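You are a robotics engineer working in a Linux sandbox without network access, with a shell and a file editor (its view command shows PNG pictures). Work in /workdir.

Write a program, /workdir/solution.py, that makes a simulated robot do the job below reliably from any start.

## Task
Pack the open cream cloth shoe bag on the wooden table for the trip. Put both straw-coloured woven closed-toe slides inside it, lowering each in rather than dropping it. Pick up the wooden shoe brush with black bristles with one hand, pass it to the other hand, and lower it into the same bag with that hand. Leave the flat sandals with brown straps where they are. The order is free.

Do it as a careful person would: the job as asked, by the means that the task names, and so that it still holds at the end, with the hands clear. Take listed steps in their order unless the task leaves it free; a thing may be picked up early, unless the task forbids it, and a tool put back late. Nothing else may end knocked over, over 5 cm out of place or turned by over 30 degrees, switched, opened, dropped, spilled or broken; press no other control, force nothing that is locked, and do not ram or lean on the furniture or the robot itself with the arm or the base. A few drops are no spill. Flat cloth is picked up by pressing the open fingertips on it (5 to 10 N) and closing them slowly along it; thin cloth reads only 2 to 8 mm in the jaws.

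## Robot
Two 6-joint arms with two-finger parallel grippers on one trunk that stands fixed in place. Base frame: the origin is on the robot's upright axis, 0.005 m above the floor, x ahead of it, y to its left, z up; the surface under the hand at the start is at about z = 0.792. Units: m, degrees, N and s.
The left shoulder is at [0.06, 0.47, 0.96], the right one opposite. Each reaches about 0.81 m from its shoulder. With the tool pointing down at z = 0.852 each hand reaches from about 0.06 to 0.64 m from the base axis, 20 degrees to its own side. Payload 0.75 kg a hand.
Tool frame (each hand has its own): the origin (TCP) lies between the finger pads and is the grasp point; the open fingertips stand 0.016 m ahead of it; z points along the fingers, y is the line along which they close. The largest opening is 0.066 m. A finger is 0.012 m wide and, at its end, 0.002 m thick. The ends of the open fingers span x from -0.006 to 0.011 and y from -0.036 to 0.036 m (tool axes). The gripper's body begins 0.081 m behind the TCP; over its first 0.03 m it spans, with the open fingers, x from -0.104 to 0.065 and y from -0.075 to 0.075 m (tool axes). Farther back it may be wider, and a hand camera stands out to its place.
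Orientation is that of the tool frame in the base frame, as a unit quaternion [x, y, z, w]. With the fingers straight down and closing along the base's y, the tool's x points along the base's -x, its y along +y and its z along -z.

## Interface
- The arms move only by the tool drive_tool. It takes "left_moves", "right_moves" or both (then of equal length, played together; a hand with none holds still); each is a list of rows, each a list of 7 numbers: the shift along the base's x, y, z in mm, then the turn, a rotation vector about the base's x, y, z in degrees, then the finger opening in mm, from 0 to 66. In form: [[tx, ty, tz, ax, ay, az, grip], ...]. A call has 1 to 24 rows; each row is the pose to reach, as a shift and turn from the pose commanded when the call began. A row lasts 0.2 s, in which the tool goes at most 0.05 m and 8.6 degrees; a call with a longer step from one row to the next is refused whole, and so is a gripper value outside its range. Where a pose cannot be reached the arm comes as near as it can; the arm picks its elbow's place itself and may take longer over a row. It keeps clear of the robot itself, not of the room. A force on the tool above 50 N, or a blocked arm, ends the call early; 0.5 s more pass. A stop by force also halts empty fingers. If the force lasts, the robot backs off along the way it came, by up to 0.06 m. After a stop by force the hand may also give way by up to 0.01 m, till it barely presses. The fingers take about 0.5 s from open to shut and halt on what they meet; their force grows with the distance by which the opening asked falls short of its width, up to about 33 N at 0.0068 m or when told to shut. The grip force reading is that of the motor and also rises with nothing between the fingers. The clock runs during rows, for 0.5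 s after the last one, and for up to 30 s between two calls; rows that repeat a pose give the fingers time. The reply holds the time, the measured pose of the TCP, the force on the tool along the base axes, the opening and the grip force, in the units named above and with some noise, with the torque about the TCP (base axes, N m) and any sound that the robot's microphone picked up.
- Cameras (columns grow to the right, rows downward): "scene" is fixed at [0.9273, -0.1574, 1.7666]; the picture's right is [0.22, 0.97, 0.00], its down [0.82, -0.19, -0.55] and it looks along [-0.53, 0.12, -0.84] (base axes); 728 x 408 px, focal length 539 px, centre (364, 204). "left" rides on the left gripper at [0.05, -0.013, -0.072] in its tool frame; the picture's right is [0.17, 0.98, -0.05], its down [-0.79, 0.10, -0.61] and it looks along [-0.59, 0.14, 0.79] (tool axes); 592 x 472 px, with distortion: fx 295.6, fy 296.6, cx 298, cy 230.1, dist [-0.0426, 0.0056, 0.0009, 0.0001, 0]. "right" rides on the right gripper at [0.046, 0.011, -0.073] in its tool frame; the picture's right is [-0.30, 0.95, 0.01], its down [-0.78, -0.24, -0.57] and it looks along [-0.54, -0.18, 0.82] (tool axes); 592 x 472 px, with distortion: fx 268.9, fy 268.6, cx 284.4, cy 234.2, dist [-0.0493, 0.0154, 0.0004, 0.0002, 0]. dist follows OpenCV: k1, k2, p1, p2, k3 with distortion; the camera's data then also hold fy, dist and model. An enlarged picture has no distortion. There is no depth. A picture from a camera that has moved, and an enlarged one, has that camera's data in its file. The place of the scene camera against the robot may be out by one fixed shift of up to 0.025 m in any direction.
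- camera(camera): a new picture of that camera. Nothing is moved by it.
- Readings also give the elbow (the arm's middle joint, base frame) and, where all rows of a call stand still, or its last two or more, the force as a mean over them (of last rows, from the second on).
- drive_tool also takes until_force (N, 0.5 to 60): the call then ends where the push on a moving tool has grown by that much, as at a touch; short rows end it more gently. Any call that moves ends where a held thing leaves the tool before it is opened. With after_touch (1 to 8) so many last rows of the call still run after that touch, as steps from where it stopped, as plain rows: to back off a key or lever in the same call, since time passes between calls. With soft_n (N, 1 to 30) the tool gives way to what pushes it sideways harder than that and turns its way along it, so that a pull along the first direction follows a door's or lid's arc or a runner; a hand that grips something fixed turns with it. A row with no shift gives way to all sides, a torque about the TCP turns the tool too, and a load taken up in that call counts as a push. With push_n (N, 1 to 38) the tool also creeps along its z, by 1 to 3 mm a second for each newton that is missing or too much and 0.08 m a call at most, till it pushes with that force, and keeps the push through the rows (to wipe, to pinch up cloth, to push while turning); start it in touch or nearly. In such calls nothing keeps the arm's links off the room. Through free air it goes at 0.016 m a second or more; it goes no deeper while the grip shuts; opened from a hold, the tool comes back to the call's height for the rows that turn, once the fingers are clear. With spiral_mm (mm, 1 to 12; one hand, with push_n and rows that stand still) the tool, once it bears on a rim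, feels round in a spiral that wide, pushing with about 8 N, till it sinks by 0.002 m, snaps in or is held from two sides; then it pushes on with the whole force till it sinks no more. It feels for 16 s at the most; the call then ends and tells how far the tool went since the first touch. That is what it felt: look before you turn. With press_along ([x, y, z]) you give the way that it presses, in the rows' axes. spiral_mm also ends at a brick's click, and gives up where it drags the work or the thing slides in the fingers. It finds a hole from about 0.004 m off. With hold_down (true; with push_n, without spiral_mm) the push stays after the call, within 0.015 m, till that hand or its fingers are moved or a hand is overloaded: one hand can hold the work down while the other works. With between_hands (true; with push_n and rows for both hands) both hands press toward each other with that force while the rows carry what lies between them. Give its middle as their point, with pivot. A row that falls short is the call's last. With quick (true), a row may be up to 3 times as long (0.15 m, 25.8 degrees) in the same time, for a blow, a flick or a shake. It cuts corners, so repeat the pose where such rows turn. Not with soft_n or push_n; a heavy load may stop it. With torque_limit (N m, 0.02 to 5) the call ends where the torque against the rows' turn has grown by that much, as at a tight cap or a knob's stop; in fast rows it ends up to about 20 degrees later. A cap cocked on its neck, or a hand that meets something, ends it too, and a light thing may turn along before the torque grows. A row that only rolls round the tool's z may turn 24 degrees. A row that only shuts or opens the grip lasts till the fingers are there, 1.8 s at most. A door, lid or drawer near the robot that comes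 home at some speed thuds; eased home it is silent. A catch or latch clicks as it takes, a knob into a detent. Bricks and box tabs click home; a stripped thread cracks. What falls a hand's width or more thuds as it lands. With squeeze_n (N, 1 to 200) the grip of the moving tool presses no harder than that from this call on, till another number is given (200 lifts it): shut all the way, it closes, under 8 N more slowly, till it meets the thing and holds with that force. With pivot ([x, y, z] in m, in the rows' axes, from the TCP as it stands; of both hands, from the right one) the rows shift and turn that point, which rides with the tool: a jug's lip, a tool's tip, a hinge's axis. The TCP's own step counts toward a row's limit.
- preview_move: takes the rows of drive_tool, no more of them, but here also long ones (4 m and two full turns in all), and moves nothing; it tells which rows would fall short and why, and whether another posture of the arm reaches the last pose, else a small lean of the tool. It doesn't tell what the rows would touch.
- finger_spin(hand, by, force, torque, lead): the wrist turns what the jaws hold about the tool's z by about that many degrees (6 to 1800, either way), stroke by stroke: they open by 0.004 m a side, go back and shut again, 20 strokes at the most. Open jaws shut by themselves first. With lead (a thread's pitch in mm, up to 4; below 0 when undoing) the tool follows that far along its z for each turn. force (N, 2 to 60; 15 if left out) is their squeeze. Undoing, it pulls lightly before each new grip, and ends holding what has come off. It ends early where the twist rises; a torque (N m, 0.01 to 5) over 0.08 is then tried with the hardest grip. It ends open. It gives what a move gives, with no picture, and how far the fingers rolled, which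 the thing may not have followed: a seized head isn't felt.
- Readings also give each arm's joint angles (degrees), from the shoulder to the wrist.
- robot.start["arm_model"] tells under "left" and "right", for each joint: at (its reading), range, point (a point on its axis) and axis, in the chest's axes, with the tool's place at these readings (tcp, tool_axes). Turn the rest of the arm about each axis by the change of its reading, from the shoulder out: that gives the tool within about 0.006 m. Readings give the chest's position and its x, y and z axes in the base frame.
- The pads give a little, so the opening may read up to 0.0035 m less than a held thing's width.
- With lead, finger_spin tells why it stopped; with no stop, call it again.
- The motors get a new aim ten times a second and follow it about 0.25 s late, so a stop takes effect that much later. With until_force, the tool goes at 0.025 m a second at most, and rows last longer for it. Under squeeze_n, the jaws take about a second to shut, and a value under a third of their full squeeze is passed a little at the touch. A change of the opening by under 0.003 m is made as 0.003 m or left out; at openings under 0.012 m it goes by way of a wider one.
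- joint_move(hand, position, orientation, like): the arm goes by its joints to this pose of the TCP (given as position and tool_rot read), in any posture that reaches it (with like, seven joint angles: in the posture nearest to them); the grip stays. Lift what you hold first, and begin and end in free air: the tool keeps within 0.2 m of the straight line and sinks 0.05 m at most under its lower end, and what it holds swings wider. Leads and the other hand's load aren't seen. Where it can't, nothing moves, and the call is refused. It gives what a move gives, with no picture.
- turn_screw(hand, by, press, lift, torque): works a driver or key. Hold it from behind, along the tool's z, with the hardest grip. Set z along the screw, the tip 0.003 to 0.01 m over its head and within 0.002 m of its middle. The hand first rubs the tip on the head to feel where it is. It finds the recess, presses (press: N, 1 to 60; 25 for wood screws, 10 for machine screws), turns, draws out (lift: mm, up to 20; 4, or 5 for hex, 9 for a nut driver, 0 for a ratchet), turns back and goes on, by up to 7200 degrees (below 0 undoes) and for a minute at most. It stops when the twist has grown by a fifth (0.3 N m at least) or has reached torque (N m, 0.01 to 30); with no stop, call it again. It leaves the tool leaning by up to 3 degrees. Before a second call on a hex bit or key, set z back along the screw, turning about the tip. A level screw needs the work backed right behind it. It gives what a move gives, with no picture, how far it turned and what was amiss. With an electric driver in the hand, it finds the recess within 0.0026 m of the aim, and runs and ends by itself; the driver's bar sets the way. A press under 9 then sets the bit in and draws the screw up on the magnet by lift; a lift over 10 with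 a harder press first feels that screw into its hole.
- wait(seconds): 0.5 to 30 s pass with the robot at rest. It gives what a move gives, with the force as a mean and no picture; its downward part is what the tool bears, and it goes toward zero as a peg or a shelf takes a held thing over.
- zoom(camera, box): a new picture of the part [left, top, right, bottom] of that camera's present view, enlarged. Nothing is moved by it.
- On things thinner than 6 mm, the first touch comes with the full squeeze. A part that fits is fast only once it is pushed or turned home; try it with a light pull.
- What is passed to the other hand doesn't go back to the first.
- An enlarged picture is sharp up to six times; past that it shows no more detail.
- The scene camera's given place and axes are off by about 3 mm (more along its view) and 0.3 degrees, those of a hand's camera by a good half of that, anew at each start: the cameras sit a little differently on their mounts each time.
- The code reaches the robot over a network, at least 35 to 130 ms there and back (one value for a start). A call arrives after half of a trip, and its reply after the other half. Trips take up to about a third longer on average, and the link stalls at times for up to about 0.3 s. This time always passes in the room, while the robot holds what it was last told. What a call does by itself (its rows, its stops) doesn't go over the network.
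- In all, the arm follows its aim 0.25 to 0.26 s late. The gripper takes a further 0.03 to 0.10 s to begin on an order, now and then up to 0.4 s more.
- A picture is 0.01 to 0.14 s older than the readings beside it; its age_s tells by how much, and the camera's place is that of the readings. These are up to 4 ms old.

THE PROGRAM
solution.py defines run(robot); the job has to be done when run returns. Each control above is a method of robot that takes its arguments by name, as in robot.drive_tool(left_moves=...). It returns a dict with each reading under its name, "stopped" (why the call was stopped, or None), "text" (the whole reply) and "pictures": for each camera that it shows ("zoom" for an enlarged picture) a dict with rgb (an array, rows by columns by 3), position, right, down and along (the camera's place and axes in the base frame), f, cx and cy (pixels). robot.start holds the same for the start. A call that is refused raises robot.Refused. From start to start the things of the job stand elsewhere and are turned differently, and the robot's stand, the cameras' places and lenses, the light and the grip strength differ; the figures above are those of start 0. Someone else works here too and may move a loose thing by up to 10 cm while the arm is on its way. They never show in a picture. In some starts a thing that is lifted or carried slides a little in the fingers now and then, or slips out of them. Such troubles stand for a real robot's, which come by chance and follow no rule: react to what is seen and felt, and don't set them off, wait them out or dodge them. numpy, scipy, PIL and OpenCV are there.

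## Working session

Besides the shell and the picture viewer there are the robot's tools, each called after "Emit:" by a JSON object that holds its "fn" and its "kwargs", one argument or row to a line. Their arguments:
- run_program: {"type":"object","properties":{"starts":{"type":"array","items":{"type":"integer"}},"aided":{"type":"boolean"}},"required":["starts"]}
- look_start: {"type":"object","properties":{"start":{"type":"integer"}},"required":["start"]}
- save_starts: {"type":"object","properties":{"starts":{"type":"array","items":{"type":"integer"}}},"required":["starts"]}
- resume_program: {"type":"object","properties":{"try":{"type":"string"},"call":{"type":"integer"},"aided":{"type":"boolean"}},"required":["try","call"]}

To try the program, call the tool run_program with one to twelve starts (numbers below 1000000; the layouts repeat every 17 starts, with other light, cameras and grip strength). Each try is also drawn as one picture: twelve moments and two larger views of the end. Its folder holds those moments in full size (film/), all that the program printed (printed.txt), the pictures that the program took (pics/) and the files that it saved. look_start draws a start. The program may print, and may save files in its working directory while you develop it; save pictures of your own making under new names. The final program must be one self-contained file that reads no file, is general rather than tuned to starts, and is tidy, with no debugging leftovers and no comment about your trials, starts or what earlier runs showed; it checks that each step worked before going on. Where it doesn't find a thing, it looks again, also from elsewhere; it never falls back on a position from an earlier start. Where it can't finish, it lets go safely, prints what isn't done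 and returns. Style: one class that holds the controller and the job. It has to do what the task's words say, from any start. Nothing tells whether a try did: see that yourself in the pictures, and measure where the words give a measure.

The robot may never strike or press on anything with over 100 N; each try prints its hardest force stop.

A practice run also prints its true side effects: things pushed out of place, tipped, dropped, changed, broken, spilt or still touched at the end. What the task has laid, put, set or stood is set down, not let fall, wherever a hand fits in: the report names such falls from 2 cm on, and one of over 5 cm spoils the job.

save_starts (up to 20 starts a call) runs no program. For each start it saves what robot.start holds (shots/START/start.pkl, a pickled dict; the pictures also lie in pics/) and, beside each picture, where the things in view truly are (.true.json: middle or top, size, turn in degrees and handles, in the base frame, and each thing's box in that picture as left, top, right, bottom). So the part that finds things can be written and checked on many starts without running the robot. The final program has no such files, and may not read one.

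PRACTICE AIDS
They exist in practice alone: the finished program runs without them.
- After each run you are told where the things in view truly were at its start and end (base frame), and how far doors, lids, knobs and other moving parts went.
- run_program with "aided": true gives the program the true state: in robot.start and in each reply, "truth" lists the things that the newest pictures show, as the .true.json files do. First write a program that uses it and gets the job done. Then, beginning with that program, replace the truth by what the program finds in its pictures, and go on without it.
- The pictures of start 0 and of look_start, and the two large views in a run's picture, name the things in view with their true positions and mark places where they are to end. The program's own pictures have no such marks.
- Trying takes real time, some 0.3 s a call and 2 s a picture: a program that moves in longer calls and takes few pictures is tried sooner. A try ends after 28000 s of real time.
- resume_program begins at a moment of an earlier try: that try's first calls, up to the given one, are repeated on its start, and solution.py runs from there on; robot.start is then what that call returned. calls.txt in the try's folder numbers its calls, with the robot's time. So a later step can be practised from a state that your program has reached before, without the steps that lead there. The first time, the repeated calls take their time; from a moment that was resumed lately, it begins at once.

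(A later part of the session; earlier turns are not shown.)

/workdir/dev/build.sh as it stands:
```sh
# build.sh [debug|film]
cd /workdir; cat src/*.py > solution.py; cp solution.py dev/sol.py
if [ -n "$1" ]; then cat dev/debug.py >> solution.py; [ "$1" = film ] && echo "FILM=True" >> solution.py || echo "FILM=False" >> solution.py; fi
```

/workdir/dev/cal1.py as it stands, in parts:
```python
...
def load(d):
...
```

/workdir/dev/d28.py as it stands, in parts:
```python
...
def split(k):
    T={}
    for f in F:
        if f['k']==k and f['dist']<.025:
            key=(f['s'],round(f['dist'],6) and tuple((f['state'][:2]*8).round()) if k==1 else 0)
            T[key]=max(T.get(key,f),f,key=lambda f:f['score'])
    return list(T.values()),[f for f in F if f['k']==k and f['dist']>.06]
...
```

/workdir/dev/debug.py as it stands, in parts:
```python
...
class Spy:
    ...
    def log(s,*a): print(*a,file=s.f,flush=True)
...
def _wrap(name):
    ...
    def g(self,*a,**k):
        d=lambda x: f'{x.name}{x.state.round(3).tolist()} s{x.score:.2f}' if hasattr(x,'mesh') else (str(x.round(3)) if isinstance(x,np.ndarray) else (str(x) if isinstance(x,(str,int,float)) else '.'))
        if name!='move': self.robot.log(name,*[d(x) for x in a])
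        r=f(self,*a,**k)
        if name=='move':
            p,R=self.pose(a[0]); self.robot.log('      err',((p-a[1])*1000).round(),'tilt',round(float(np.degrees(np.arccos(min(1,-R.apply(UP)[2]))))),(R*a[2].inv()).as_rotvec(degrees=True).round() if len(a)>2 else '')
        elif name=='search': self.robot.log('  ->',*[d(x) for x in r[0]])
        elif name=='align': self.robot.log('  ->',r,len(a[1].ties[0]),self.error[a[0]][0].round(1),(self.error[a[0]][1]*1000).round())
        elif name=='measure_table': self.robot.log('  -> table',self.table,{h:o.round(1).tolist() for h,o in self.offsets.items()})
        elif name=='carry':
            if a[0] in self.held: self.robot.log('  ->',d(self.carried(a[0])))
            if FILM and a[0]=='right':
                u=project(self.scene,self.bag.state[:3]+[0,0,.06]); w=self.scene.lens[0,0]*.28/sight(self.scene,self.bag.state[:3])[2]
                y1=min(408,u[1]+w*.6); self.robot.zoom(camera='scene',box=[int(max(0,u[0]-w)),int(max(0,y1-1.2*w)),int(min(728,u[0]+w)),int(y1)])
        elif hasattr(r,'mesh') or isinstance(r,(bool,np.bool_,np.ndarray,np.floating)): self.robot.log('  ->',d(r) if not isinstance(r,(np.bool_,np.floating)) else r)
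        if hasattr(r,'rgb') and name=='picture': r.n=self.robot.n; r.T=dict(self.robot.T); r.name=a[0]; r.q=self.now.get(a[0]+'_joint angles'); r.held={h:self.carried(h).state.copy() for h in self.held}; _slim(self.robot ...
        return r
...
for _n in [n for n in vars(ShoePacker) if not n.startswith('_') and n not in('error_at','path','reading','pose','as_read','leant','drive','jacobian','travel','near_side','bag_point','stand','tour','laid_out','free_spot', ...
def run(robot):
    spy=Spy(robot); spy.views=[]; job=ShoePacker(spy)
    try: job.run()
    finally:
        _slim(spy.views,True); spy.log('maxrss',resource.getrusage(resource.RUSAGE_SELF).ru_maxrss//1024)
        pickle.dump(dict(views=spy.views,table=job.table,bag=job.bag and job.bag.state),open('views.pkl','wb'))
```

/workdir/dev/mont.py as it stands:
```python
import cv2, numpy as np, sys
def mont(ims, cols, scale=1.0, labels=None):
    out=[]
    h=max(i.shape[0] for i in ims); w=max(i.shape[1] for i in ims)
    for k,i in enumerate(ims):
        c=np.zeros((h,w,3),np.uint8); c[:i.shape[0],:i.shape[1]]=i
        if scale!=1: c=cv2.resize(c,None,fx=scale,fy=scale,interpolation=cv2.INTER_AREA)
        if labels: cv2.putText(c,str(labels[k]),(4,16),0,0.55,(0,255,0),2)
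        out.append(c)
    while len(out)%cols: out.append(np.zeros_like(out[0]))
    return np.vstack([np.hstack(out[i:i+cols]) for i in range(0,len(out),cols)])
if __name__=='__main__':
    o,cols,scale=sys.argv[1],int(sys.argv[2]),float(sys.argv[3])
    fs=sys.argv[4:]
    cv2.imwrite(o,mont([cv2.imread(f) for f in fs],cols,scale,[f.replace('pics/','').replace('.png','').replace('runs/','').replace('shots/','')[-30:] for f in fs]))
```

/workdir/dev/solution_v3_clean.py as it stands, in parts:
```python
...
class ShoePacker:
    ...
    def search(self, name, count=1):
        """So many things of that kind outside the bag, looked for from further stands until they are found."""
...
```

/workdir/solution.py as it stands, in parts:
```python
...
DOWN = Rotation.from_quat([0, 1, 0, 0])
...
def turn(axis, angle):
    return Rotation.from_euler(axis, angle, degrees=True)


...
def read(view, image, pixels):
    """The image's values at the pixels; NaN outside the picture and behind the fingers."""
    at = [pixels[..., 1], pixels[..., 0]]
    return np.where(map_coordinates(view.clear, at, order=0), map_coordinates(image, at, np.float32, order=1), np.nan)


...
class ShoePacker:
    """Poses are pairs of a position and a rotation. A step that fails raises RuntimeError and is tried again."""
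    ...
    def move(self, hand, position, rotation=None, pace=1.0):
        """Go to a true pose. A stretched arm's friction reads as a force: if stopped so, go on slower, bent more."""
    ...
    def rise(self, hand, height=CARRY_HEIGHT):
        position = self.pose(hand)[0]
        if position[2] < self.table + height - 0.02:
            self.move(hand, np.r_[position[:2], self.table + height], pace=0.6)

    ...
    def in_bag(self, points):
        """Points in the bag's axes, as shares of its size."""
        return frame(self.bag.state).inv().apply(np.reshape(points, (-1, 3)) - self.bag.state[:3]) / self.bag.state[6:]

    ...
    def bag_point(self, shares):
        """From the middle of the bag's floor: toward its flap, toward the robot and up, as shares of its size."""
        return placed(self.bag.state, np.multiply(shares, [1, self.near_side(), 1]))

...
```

View /tmp/a.jpg

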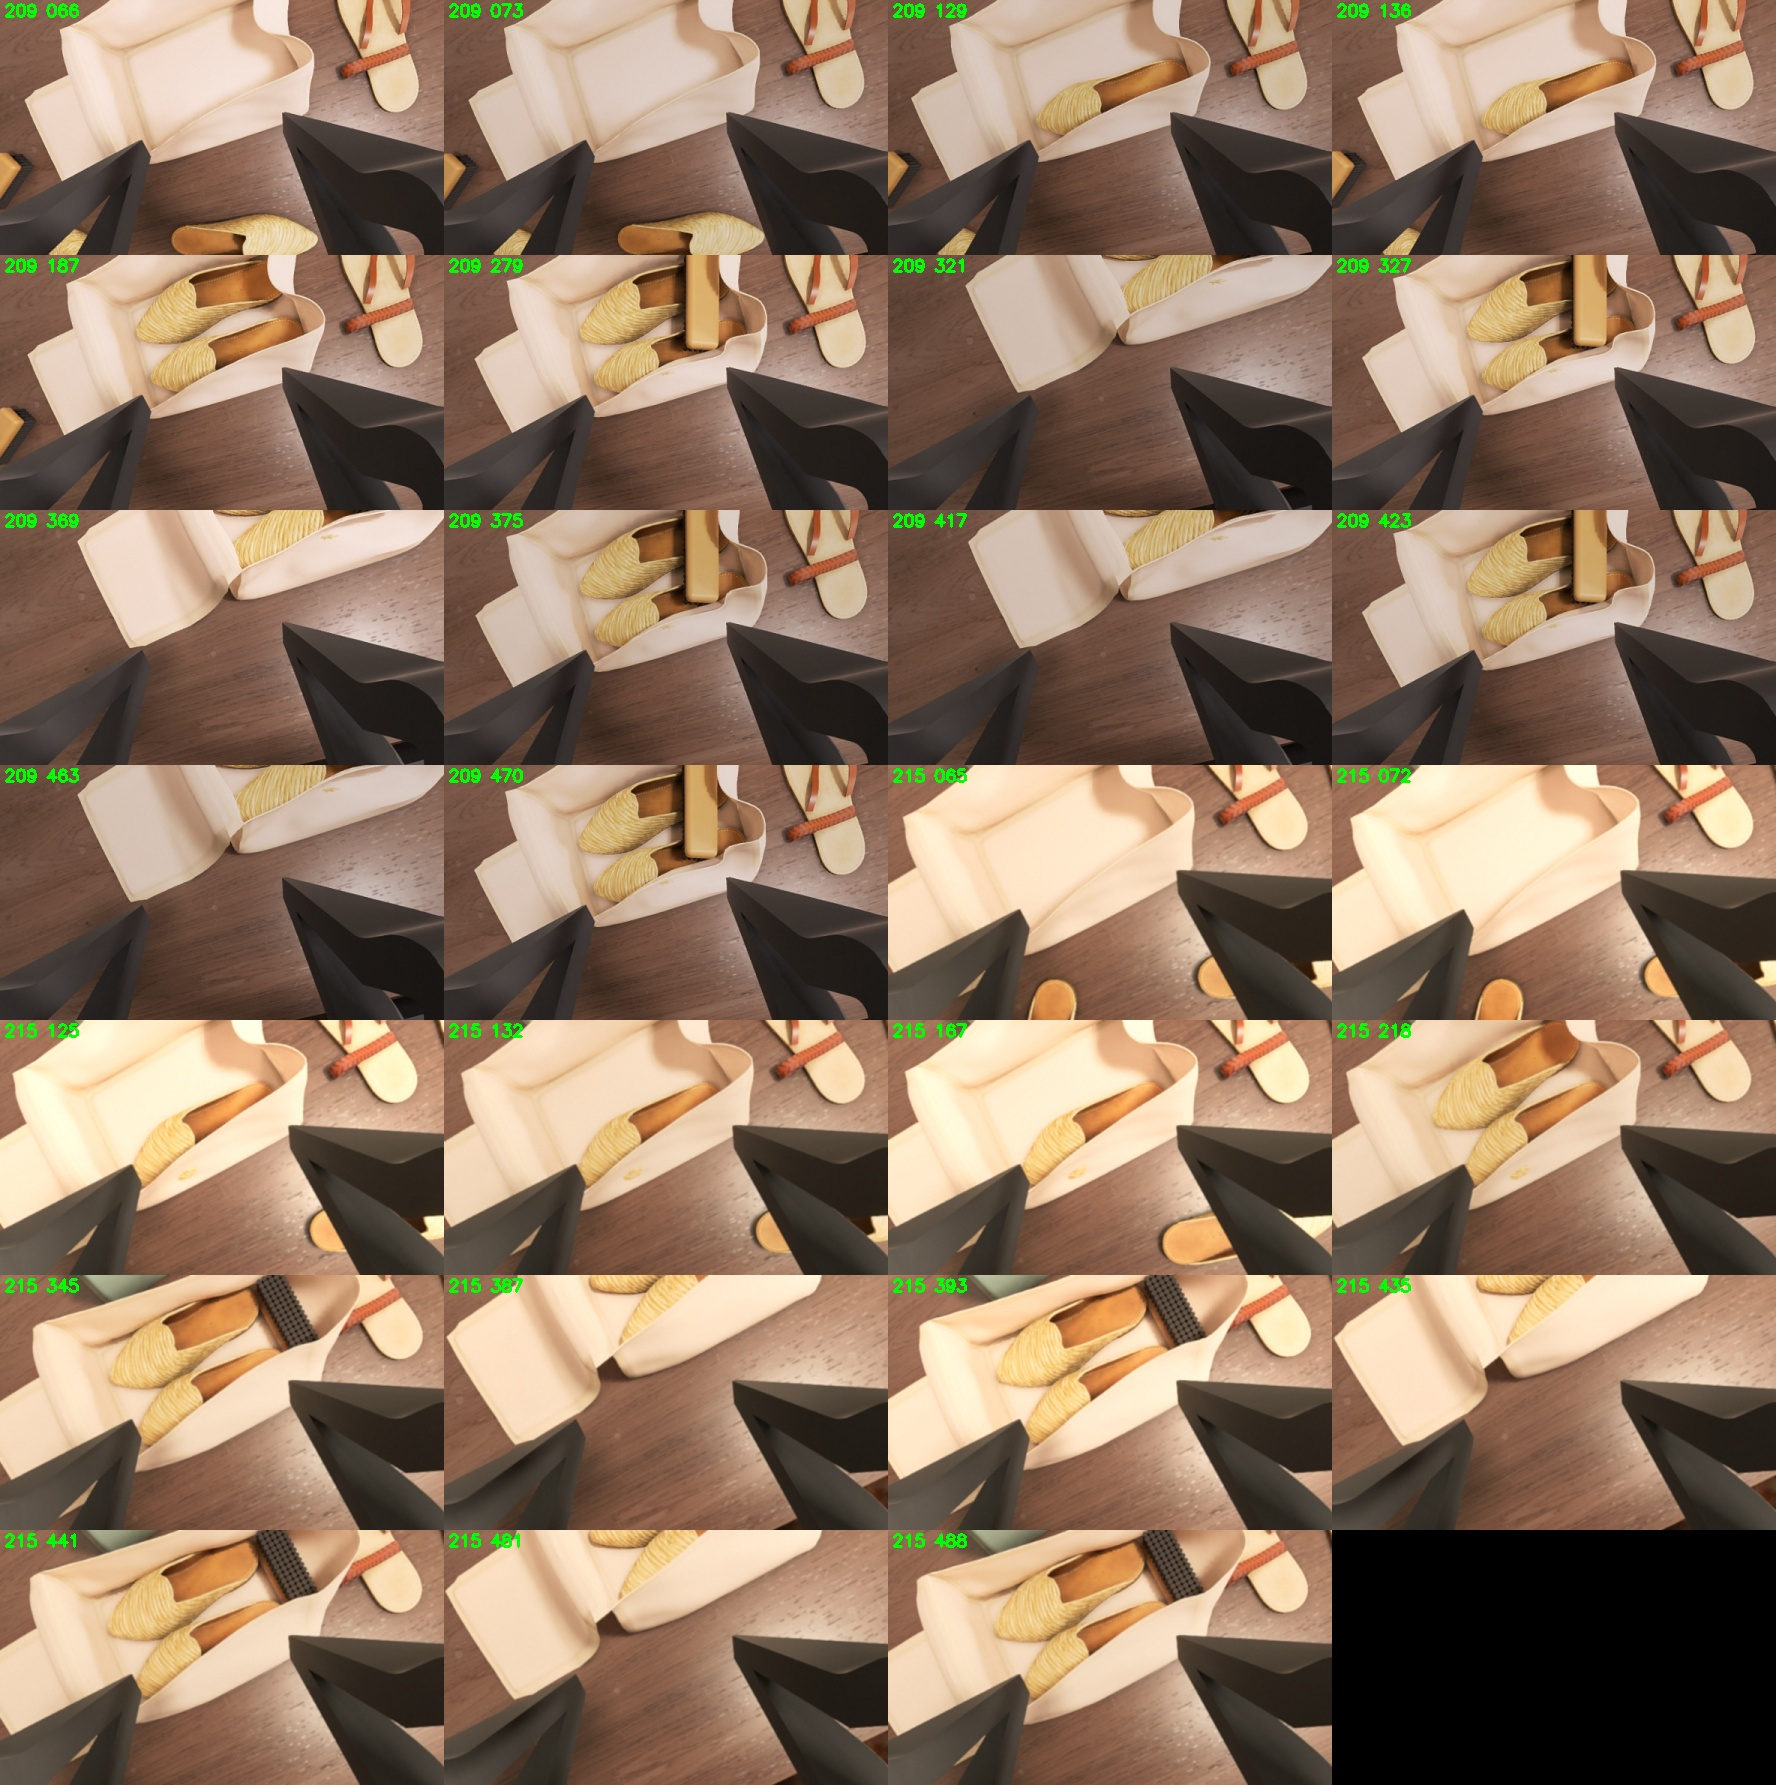

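```bash
cd /workdir/dev && python - <<'E'
s=open('debug.py').read()
old=s[s.index("            if FILM and a[0]=='right':"):s.index("        elif hasattr(r,'mesh') or")]
s=s.replace(old,'')
s=s.replace("def run(robot):\n    spy=","""_drive,_carry,_park=ShoePacker.drive,ShoePacker.carry,ShoePacker.park
def _d(self,hand,rows):
    r=_drive(self,hand,rows)
    if getattr(self,'filming',0) and hand=='right':
        o=self.robot.camera(camera='left'); k=self.robot.n
        cv2.imwrite(f'f{k:03d}.jpg',o['pictures']['left']['rgb'][:,:,::-1]); self.robot.log('FILM',k,[(t['name'],t['centre'],t.get('size')) for t in o.get('truth',[]) if t['name']=='shoe bag'])
    return r
def _c(self,hand,place,*a,**k):
    if FILM and hand=='right' and not getattr(self,'filming',0) and abs(self.in_bag(place)[0,1])<.5:
        p=self.bag_point([1.0,.15,2.1]); self.move('left',p+[0,0,.08],turn('ZY',[self.bag.state[3]+180,-25])*DOWN); self.move('left',p); self.filming=1
    return _carry(self,hand,place,*a,**k)
def _p(self,hand):
    if getattr(self,'filming',0):
        self.rise('right'); self.filming=0; self.rise('left',.33); _park(self,'left')
    return _park(self,hand)
ShoePacker.drive,ShoePacker.carry,ShoePacker.park=_d,_c,_p
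def run(robot):
    spy=""")
open('debug.py','w').write(s)
E
cat > fp.py <<'E'
"""fp.py run [from to] : film frames of a film build"""
import sys,glob,cv2
from mont import mont
ims=[];lab=[]
for d in sorted(glob.glob('/workdir/runs/'+sys.argv[1])):
    a,b=map(int,sys.argv[2:4]) if len(sys.argv)>2 else (0,999)
    for f in sorted(glob.glob(d+'/f[0-9]*.jpg')):
        n=int(f[-7:-4])
        if a<=n<=b: ims.append(cv2.imread(f)[40:380,100:500]); lab.append(d.split('start')[-1]+f' {n}')
print(lab)
cv2.imwrite('/tmp/a.jpg',mont(ims,4,1,lab))
E
sh build.sh film; python -c "import ast;ast.parse(open('/workdir/solution.py').read())"
```

```text
(no output)
```

Emit:
{"fn": "run_program", "kwargs": {
  "starts": [209,211,213,215],
  "aided": true
}}

```text
start 209: the program ran to its end; ended at 860 s after 375 calls; force stops 0; side effects: none; picture: runs/031_start209/film.png
truly, at the start (base frame, m): left woven slide middle [0.341, -0.243, 0.844], turned -106.0 degrees; shoe bag middle [0.647, -0.193, 0.85]; right woven slide middle [0.397, 0.11, 0.844], turned 43.0 degrees; shoe brush middle [0.627, 0.228, 0.837], turned -66.0 degrees
truly, at the end (base frame, m): left woven slide middle [0.591, -0.292, 0.845], turned 86.0 degrees; shoe bag middle [0.644, -0.198, 0.849]; right woven slide middle [0.696, -0.301, 0.845], turned 86.0 degrees; shoe brush middle [0.644, -0.38, 0.864], turned 161.0 degrees
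truly, parts that move: wash case lid turns from 0 (shut) to 110 (open) degrees: -0 at the start, -0 to -0 on the way, -0 at the end
While packing the brush: no brush is seen on the table
While packing the brush: no brush is seen on the table

start 211: the program ran to its end; ended at 475 s after 210 calls; force stops 0; side effects: slide r lies mostly off the cloth; picture: runs/031_start211/film.png
truly, at the start (base frame, m): left woven slide middle [0.33, -0.062, 0.75], turned 173.0 degrees; shoe bag middle [0.578, -0.029, 0.752]; right woven slide middle [0.229, 0.146, 0.75], turned 94.0 degrees; shoe brush middle [0.454, 0.355, 0.738], turned -63.0 degrees; lid middle [0.619, 0.426, 0.857], turned 109.0 degrees; travel bottle cap middle [0.548, 0.549, 0.817], turned -166.0 degrees; deodorant can middle [0.619, 0.426, 0.793], turned 109.0 degrees
truly, at the end (base frame, m): left woven slide middle [0.537, -0.12, 0.751], turned 89.0 degrees; shoe bag middle [0.534, -0.048, 0.752]; right woven slide middle [0.229, 0.146, 0.75], turned 94.0 degrees; shoe brush middle [0.536, -0.203, 0.76], turned 172.0 degrees; travel bottle cap middle [0.548, 0.549, 0.817], turned -166.0 degrees; lid middle [0.619, 0.426, 0.857], turned 109.0 degrees; left sandal plait middle [0.527, -0.351, 0.732], its own corners [[0.523, -0.407, 0.73], [0.539, -0.406, 0.73], [0.535, -0.351, 0.73], [0.519, -0.352, 0.73]], 77% lying open; travel bottle middle [0.548, 0.549, 0.769], turned -166.0 degrees; right sandal plait middle [0.529, -0.532, 0.732], its own corners [[0.54, -0.476, 0.73], [0.524, -0.475, 0.73], [0.521, -0.53, 0.73], [0.537, -0.531, 0.73]], 75% lying open
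truly, parts that move: wash case lid turns from 0 (shut) to 110 (open) degrees: -0 at the start, -0 to -0 on the way, -0 at the end

start 213: the program ran to its end; ended at 848 s after 383 calls; force stops 0; side effects: none; picture: runs/031_start213/film.png
truly, at the start (base frame, m): left woven slide middle [0.449, -0.285, 0.821], turned 5.0 degrees; shoe bag middle [0.695, -0.122, 0.825]; right woven slide middle [0.444, 0.172, 0.821], turned -79.0 degrees; shoe brush middle [0.657, 0.212, 0.809], turned 26.0 degrees
truly, at the end (base frame, m): left woven slide middle [0.649, -0.221, 0.821], turned 94.0 degrees; shoe bag middle [0.674, -0.128, 0.823]; right woven slide middle [0.738, -0.22, 0.821], turned 89.0 degrees; shoe brush middle [0.695, -0.315, 0.832], turned -14.0 degrees
truly, parts that move: wash case lid turns from 0 (shut) to 110 (open) degrees: -0 at the start, -0 to -0 on the way, -0 at the end
While packing the second slide: the slide is no longer where it was
While packing the brush: the brush is not in the left hand

start 215: the program ran to its end; ended at 599 s after 283 calls; force stops 0; side effects: none; picture: runs/031_start215/film.png
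truly, at the start (base frame, m): left woven slide middle [0.394, -0.445, 0.838], turned -102.0 degrees; shoe bag middle [0.678, -0.135, 0.843]; right woven slide middle [0.402, -0.045, 0.838], turned 147.0 degrees; shoe brush middle [0.682, 0.268, 0.828], turned 47.0 degrees
truly, at the end (base frame, m): left woven slide middle [0.716, -0.235, 0.838], turned 90.0 degrees; shoe bag middle [0.665, -0.143, 0.843]; right woven slide middle [0.621, -0.232, 0.838], turned 90.0 degrees; shoe brush middle [0.664, -0.38, 0.837], turned -1.0 degrees
truly, parts that move: wash case lid turns from 0 (shut) to 110 (open) degrees: -0 at the start, -0 to -0 on the way, -0 at the end
```

```bash
cd /workdir/dev && python fp.py 031_start211 0 125; grep FILM ../runs/031_start211/trace.txt | head -10
```

```text
['211 93', '211 95', '211 97', '211 99', '211 101', '211 103', '211 105', '211 107']
FILM 93 [('shoe bag', [0.578, -0.029, 0.752], None)]
FILM 95 [('shoe bag', [0.578, -0.029, 0.752], None)]
FILM 97 [('shoe bag', [0.578, -0.029, 0.752], None)]
FILM 99 [('shoe bag', [0.578, -0.029, 0.752], None)]
FILM 101 [('shoe bag', [0.559, -0.041, 0.752], None)]
FILM 103 [('shoe bag', [0.538, -0.047, 0.752], None)]
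FILM 105 [('shoe bag', [0.536, -0.048, 0.752], None)]
FILM 107 [('shoe bag', [0.536, -0.048, 0.752], None)]
FILM 189 [('shoe bag', [0.536, -0.048, 0.752], None)]
FILM 191 [('shoe bag', [0.536, -0.048, 0.752], None)]
```

View /tmp/a.jpg

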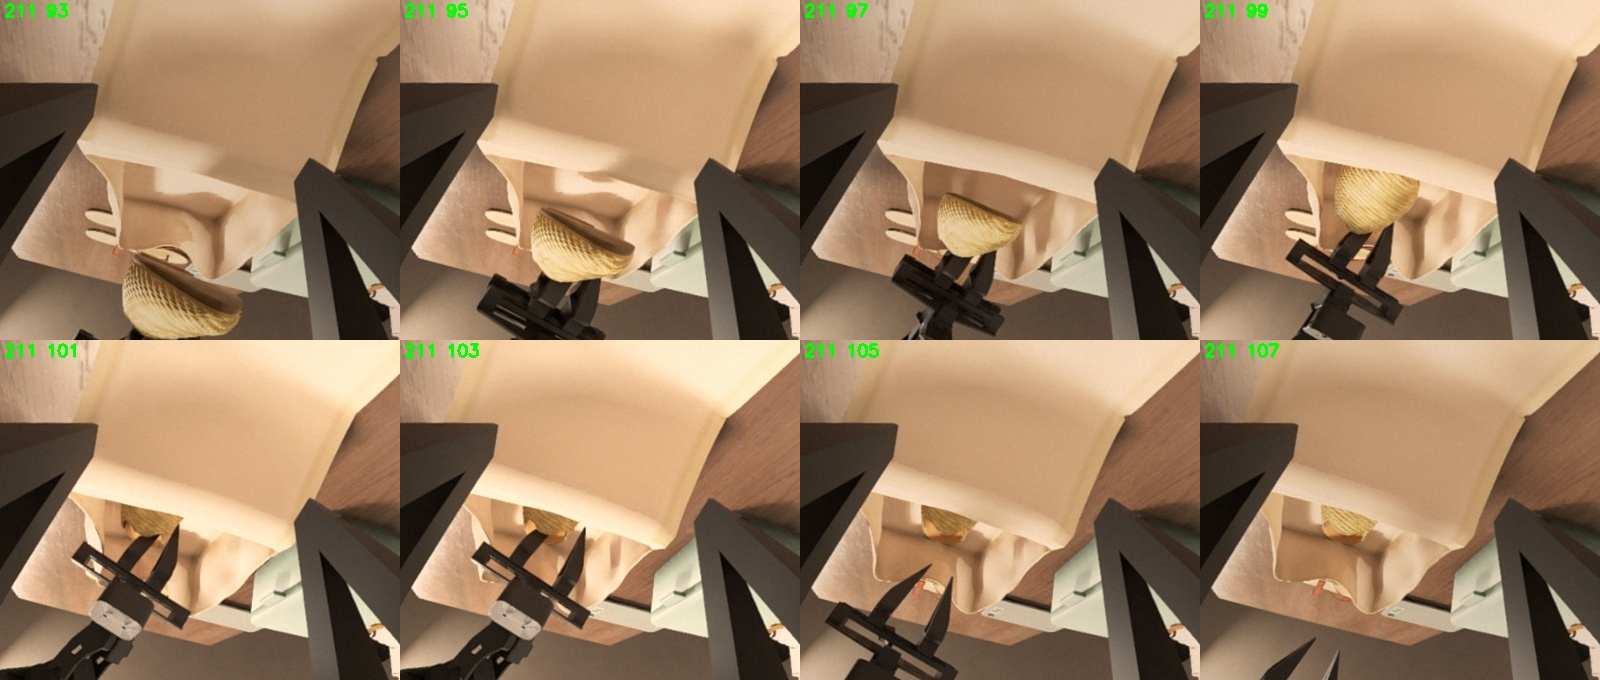

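```bash
cd /workdir/dev && for s in 209 213 215; do grep FILM ../runs/031_start$s/trace.txt | sed "s/\[('shoe bag', //; s/, None)\]//" | tr '\n' ' '; echo; done; cat ../runs/031_start211/pics/$(ls ../runs/031_start211/pics | grep left.json | sed -n 17p); python - <<'E'
import sys,glob,cv2
from mont import mont
ims=[];lab=[]
for s in (209,215):
    for f in sorted(glob.glob(f'/workdir/runs/031_start{s}/f[0-9]*.jpg'))[-6:]:
        ims.append(cv2.imread(f)); lab.append(f'{s} {f[-7:-4]}')
cv2.imwrite('/tmp/a.jpg',mont(ims,3,1,lab))
E
```

```text
FILM 94 [0.647, -0.193, 0.85] FILM 96 [0.647, -0.193, 0.85] FILM 98 [0.647, -0.194, 0.85] FILM 100 [0.647, -0.193, 0.85] FILM 102 [0.645, -0.194, 0.85] FILM 104 [0.645, -0.194, 0.85] FILM 106 [0.645, -0.194, 0.85] FILM 108 [0.645, -0.194, 0.85] FILM 158 [0.645, -0.194, 0.85] FILM 160 [0.645, -0.194, 0.85] FILM 162 [0.645, -0.194, 0.85] FILM 164 [0.645, -0.194, 0.85] FILM 166 [0.646, -0.193, 0.85] FILM 168 [0.646, -0.193, 0.85] FILM 170 [0.645, -0.194, 0.85] FILM 172 [0.645, -0.194, 0.85] FILM 260 [0.645, -0.194, 0.85] FILM 262 [0.645, -0.194, 0.85] FILM 264 [0.645, -0.194, 0.85] FILM 266 [0.645, -0.198, 0.85] FILM 268 [0.645, -0.198, 0.849] FILM 270 [0.644, -0.198, 0.849] FILM 272 [0.644, -0.198, 0.849] 
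FILM 92 [0.695, -0.122, 0.825] FILM 94 [0.695, -0.122, 0.825] FILM 96 [0.695, -0.123, 0.825] FILM 98 [0.694, -0.122, 0.825] FILM 100 [0.68, -0.123, 0.825] FILM 102 [0.679, -0.124, 0.824] FILM 104 [0.679, -0.123, 0.824] FILM 106 [0.679, -0.123, 0.824] FILM 235 [0.679, -0.123, 0.824] FILM 237 [0.679, -0.123, 0.824] FILM 239 [0.679, -0.125, 0.824] FILM 241 [0.679, -0.124, 0.824] FILM 243 [0.673, -0.125, 0.824] FILM 245 [0.675, -0.125, 0.823] FILM 247 [0.675, -0.125, 0.823] FILM 249 [0.675, -0.125, 0.823] FILM 362 [0.675, -0.125, 0.823] FILM 364 [0.675, -0.125, 0.823] FILM 366 [0.675, -0.125, 0.823] FILM 368 [0.675, -0.127, 0.822] FILM 370 [0.675, -0.129, 0.823] FILM 372 [0.674, -0.128, 0.823] FILM 374 [0.674, -0.128, 0.823] 
FILM 92 [0.678, -0.135, 0.843] FILM 94 [0.678, -0.135, 0.843] FILM 96 [0.678, -0.135, 0.843] FILM 98 [0.678, -0.135, 0.843] FILM 100 [0.678, -0.135, 0.843] FILM 102 [0.678, -0.135, 0.843] FILM 104 [0.678, -0.135, 0.843] FILM 106 [0.678, -0.135, 0.843] FILM 158 [0.678, -0.135, 0.843] FILM 160 [0.678, -0.135, 0.843] FILM 162 [0.677, -0.136, 0.843] FILM 164 [0.678, -0.135, 0.843] FILM 166 [0.678, -0.135, 0.843] FILM 168 [0.677, -0.135, 0.843] FILM 170 [0.677, -0.135, 0.843] FILM 172 [0.677, -0.135, 0.843] FILM 261 [0.677, -0.135, 0.843] FILM 263 [0.677, -0.135, 0.843] FILM 265 [0.677, -0.135, 0.843] FILM 267 [0.677, -0.137, 0.843] FILM 269 [0.677, -0.136, 0.842] FILM 271 [0.678, -0.135, 0.854] FILM 273 [0.665, -0.143, 0.843] 
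{"position": [0.5232, 0.2327, 0.9606], "right": [0.9141, 0.3581, -0.1904], "down": [0.3256, -0.3681, 0.8709], "along": [0.2418, -0.858, -0.4531], "f": 321.4, "cx": 303.6, "cy": 229.2, "fy": 321.3, "dist": [-0.0771, 0.0106, -0.0014, 0.0004, 0], "model": "radial", "age_s": 0.039}
```

View /tmp/a.jpg

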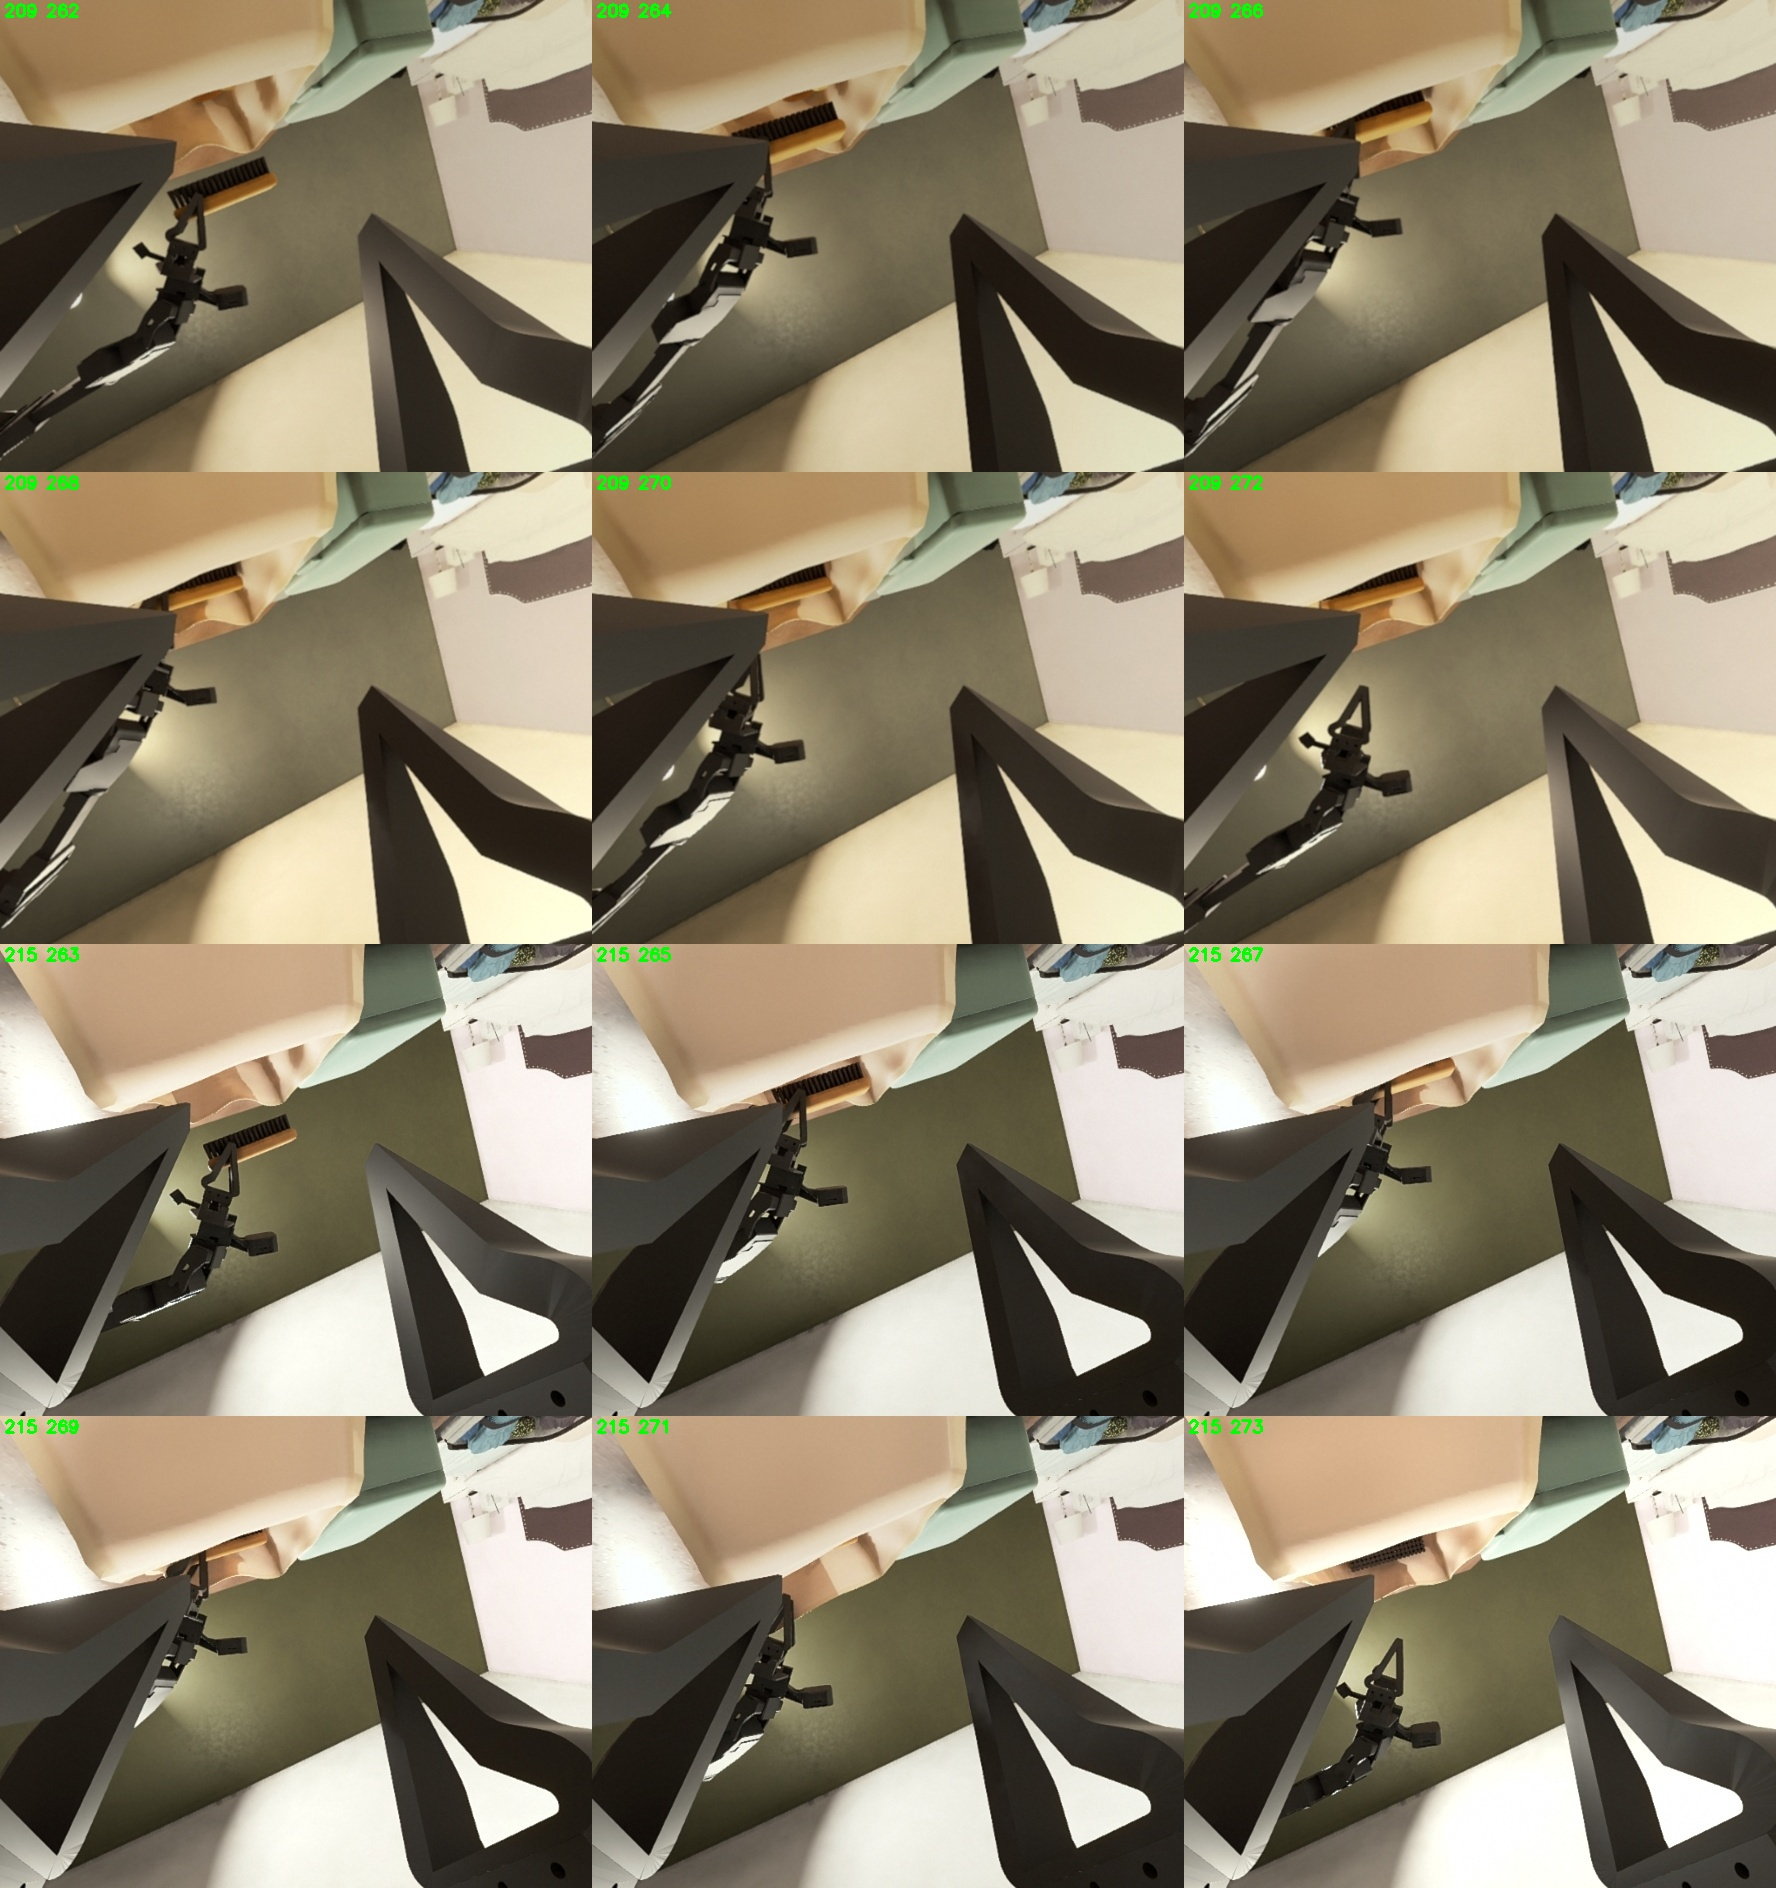

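```bash
cd /workdir/dev && cat > fp.py <<'E'
"""fp.py run:n,n,n ... : film frames of a film build, upright and centred on the bag"""
import sys,glob,cv2,json,pickle,numpy as np
from mont import mont
ims=[];lab=[]
for a in sys.argv[1:]:
    r,ns=a.split(':'); d=glob.glob('/workdir/runs/'+r)[0]
    import re
    T=open(d+'/trace.txt').read(); bag=np.array(eval(re.search(r'-> bag(\[[^\]]*\])',T)[1]))
    J=[(f,cv2.resize(cv2.imread(f),(74,59),interpolation=cv2.INTER_AREA).astype(int)) for f in sorted(glob.glob(d+'/pics/*_left.png'))]
    F=sorted(glob.glob(d+'/f[0-9]*.jpg'))
    for n in ns.split(','):
        f=F[int(n)]; s=cv2.resize(cv2.imread(f),(74,59),interpolation=cv2.INTER_AREA)
        g=min(J,key=lambda x:np.abs(x[1]-s).sum())[0]; j=json.load(open(g[:-3]+'json'))
        z=bag[:3]+[-.02,-.04,.09]-j['position']; D=np.linalg.norm(z); z/=D; x=np.cross(z,[0,0,1]); x/=np.linalg.norm(x); R=np.array([x,np.cross(z,x),z])@np.array([j['right'],j['down'],j['along']]).T
        K=np.array([[j['f'],0,j['cx']],[0,j['fy'],j['cy']],[0,0,1]]); fo=400*D/.3
        m=cv2.initUndistortRectifyMap(K,np.array(j['dist'],float),R,np.array([[fo,0,200],[0,fo,140],[0,0,1]]),(400,280),cv2.CV_32FC1)
        im=cv2.remap(cv2.imread(g),*m,cv2.INTER_CUBIC); ims.append((255*(im/255)**.7).astype(np.uint8)); lab.append(d.split('start')[-1]+' '+f[-7:-4])
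cv2.imwrite('/tmp/a.jpg',mont(ims,4,1,lab))
E
python fp.py 031_start211:3,4,5,6,-5,-4,-3,-2 031_start213:3,4,5,6,11,12,13,14,-5,-4,-3,-2
```

```text
(no output)
```

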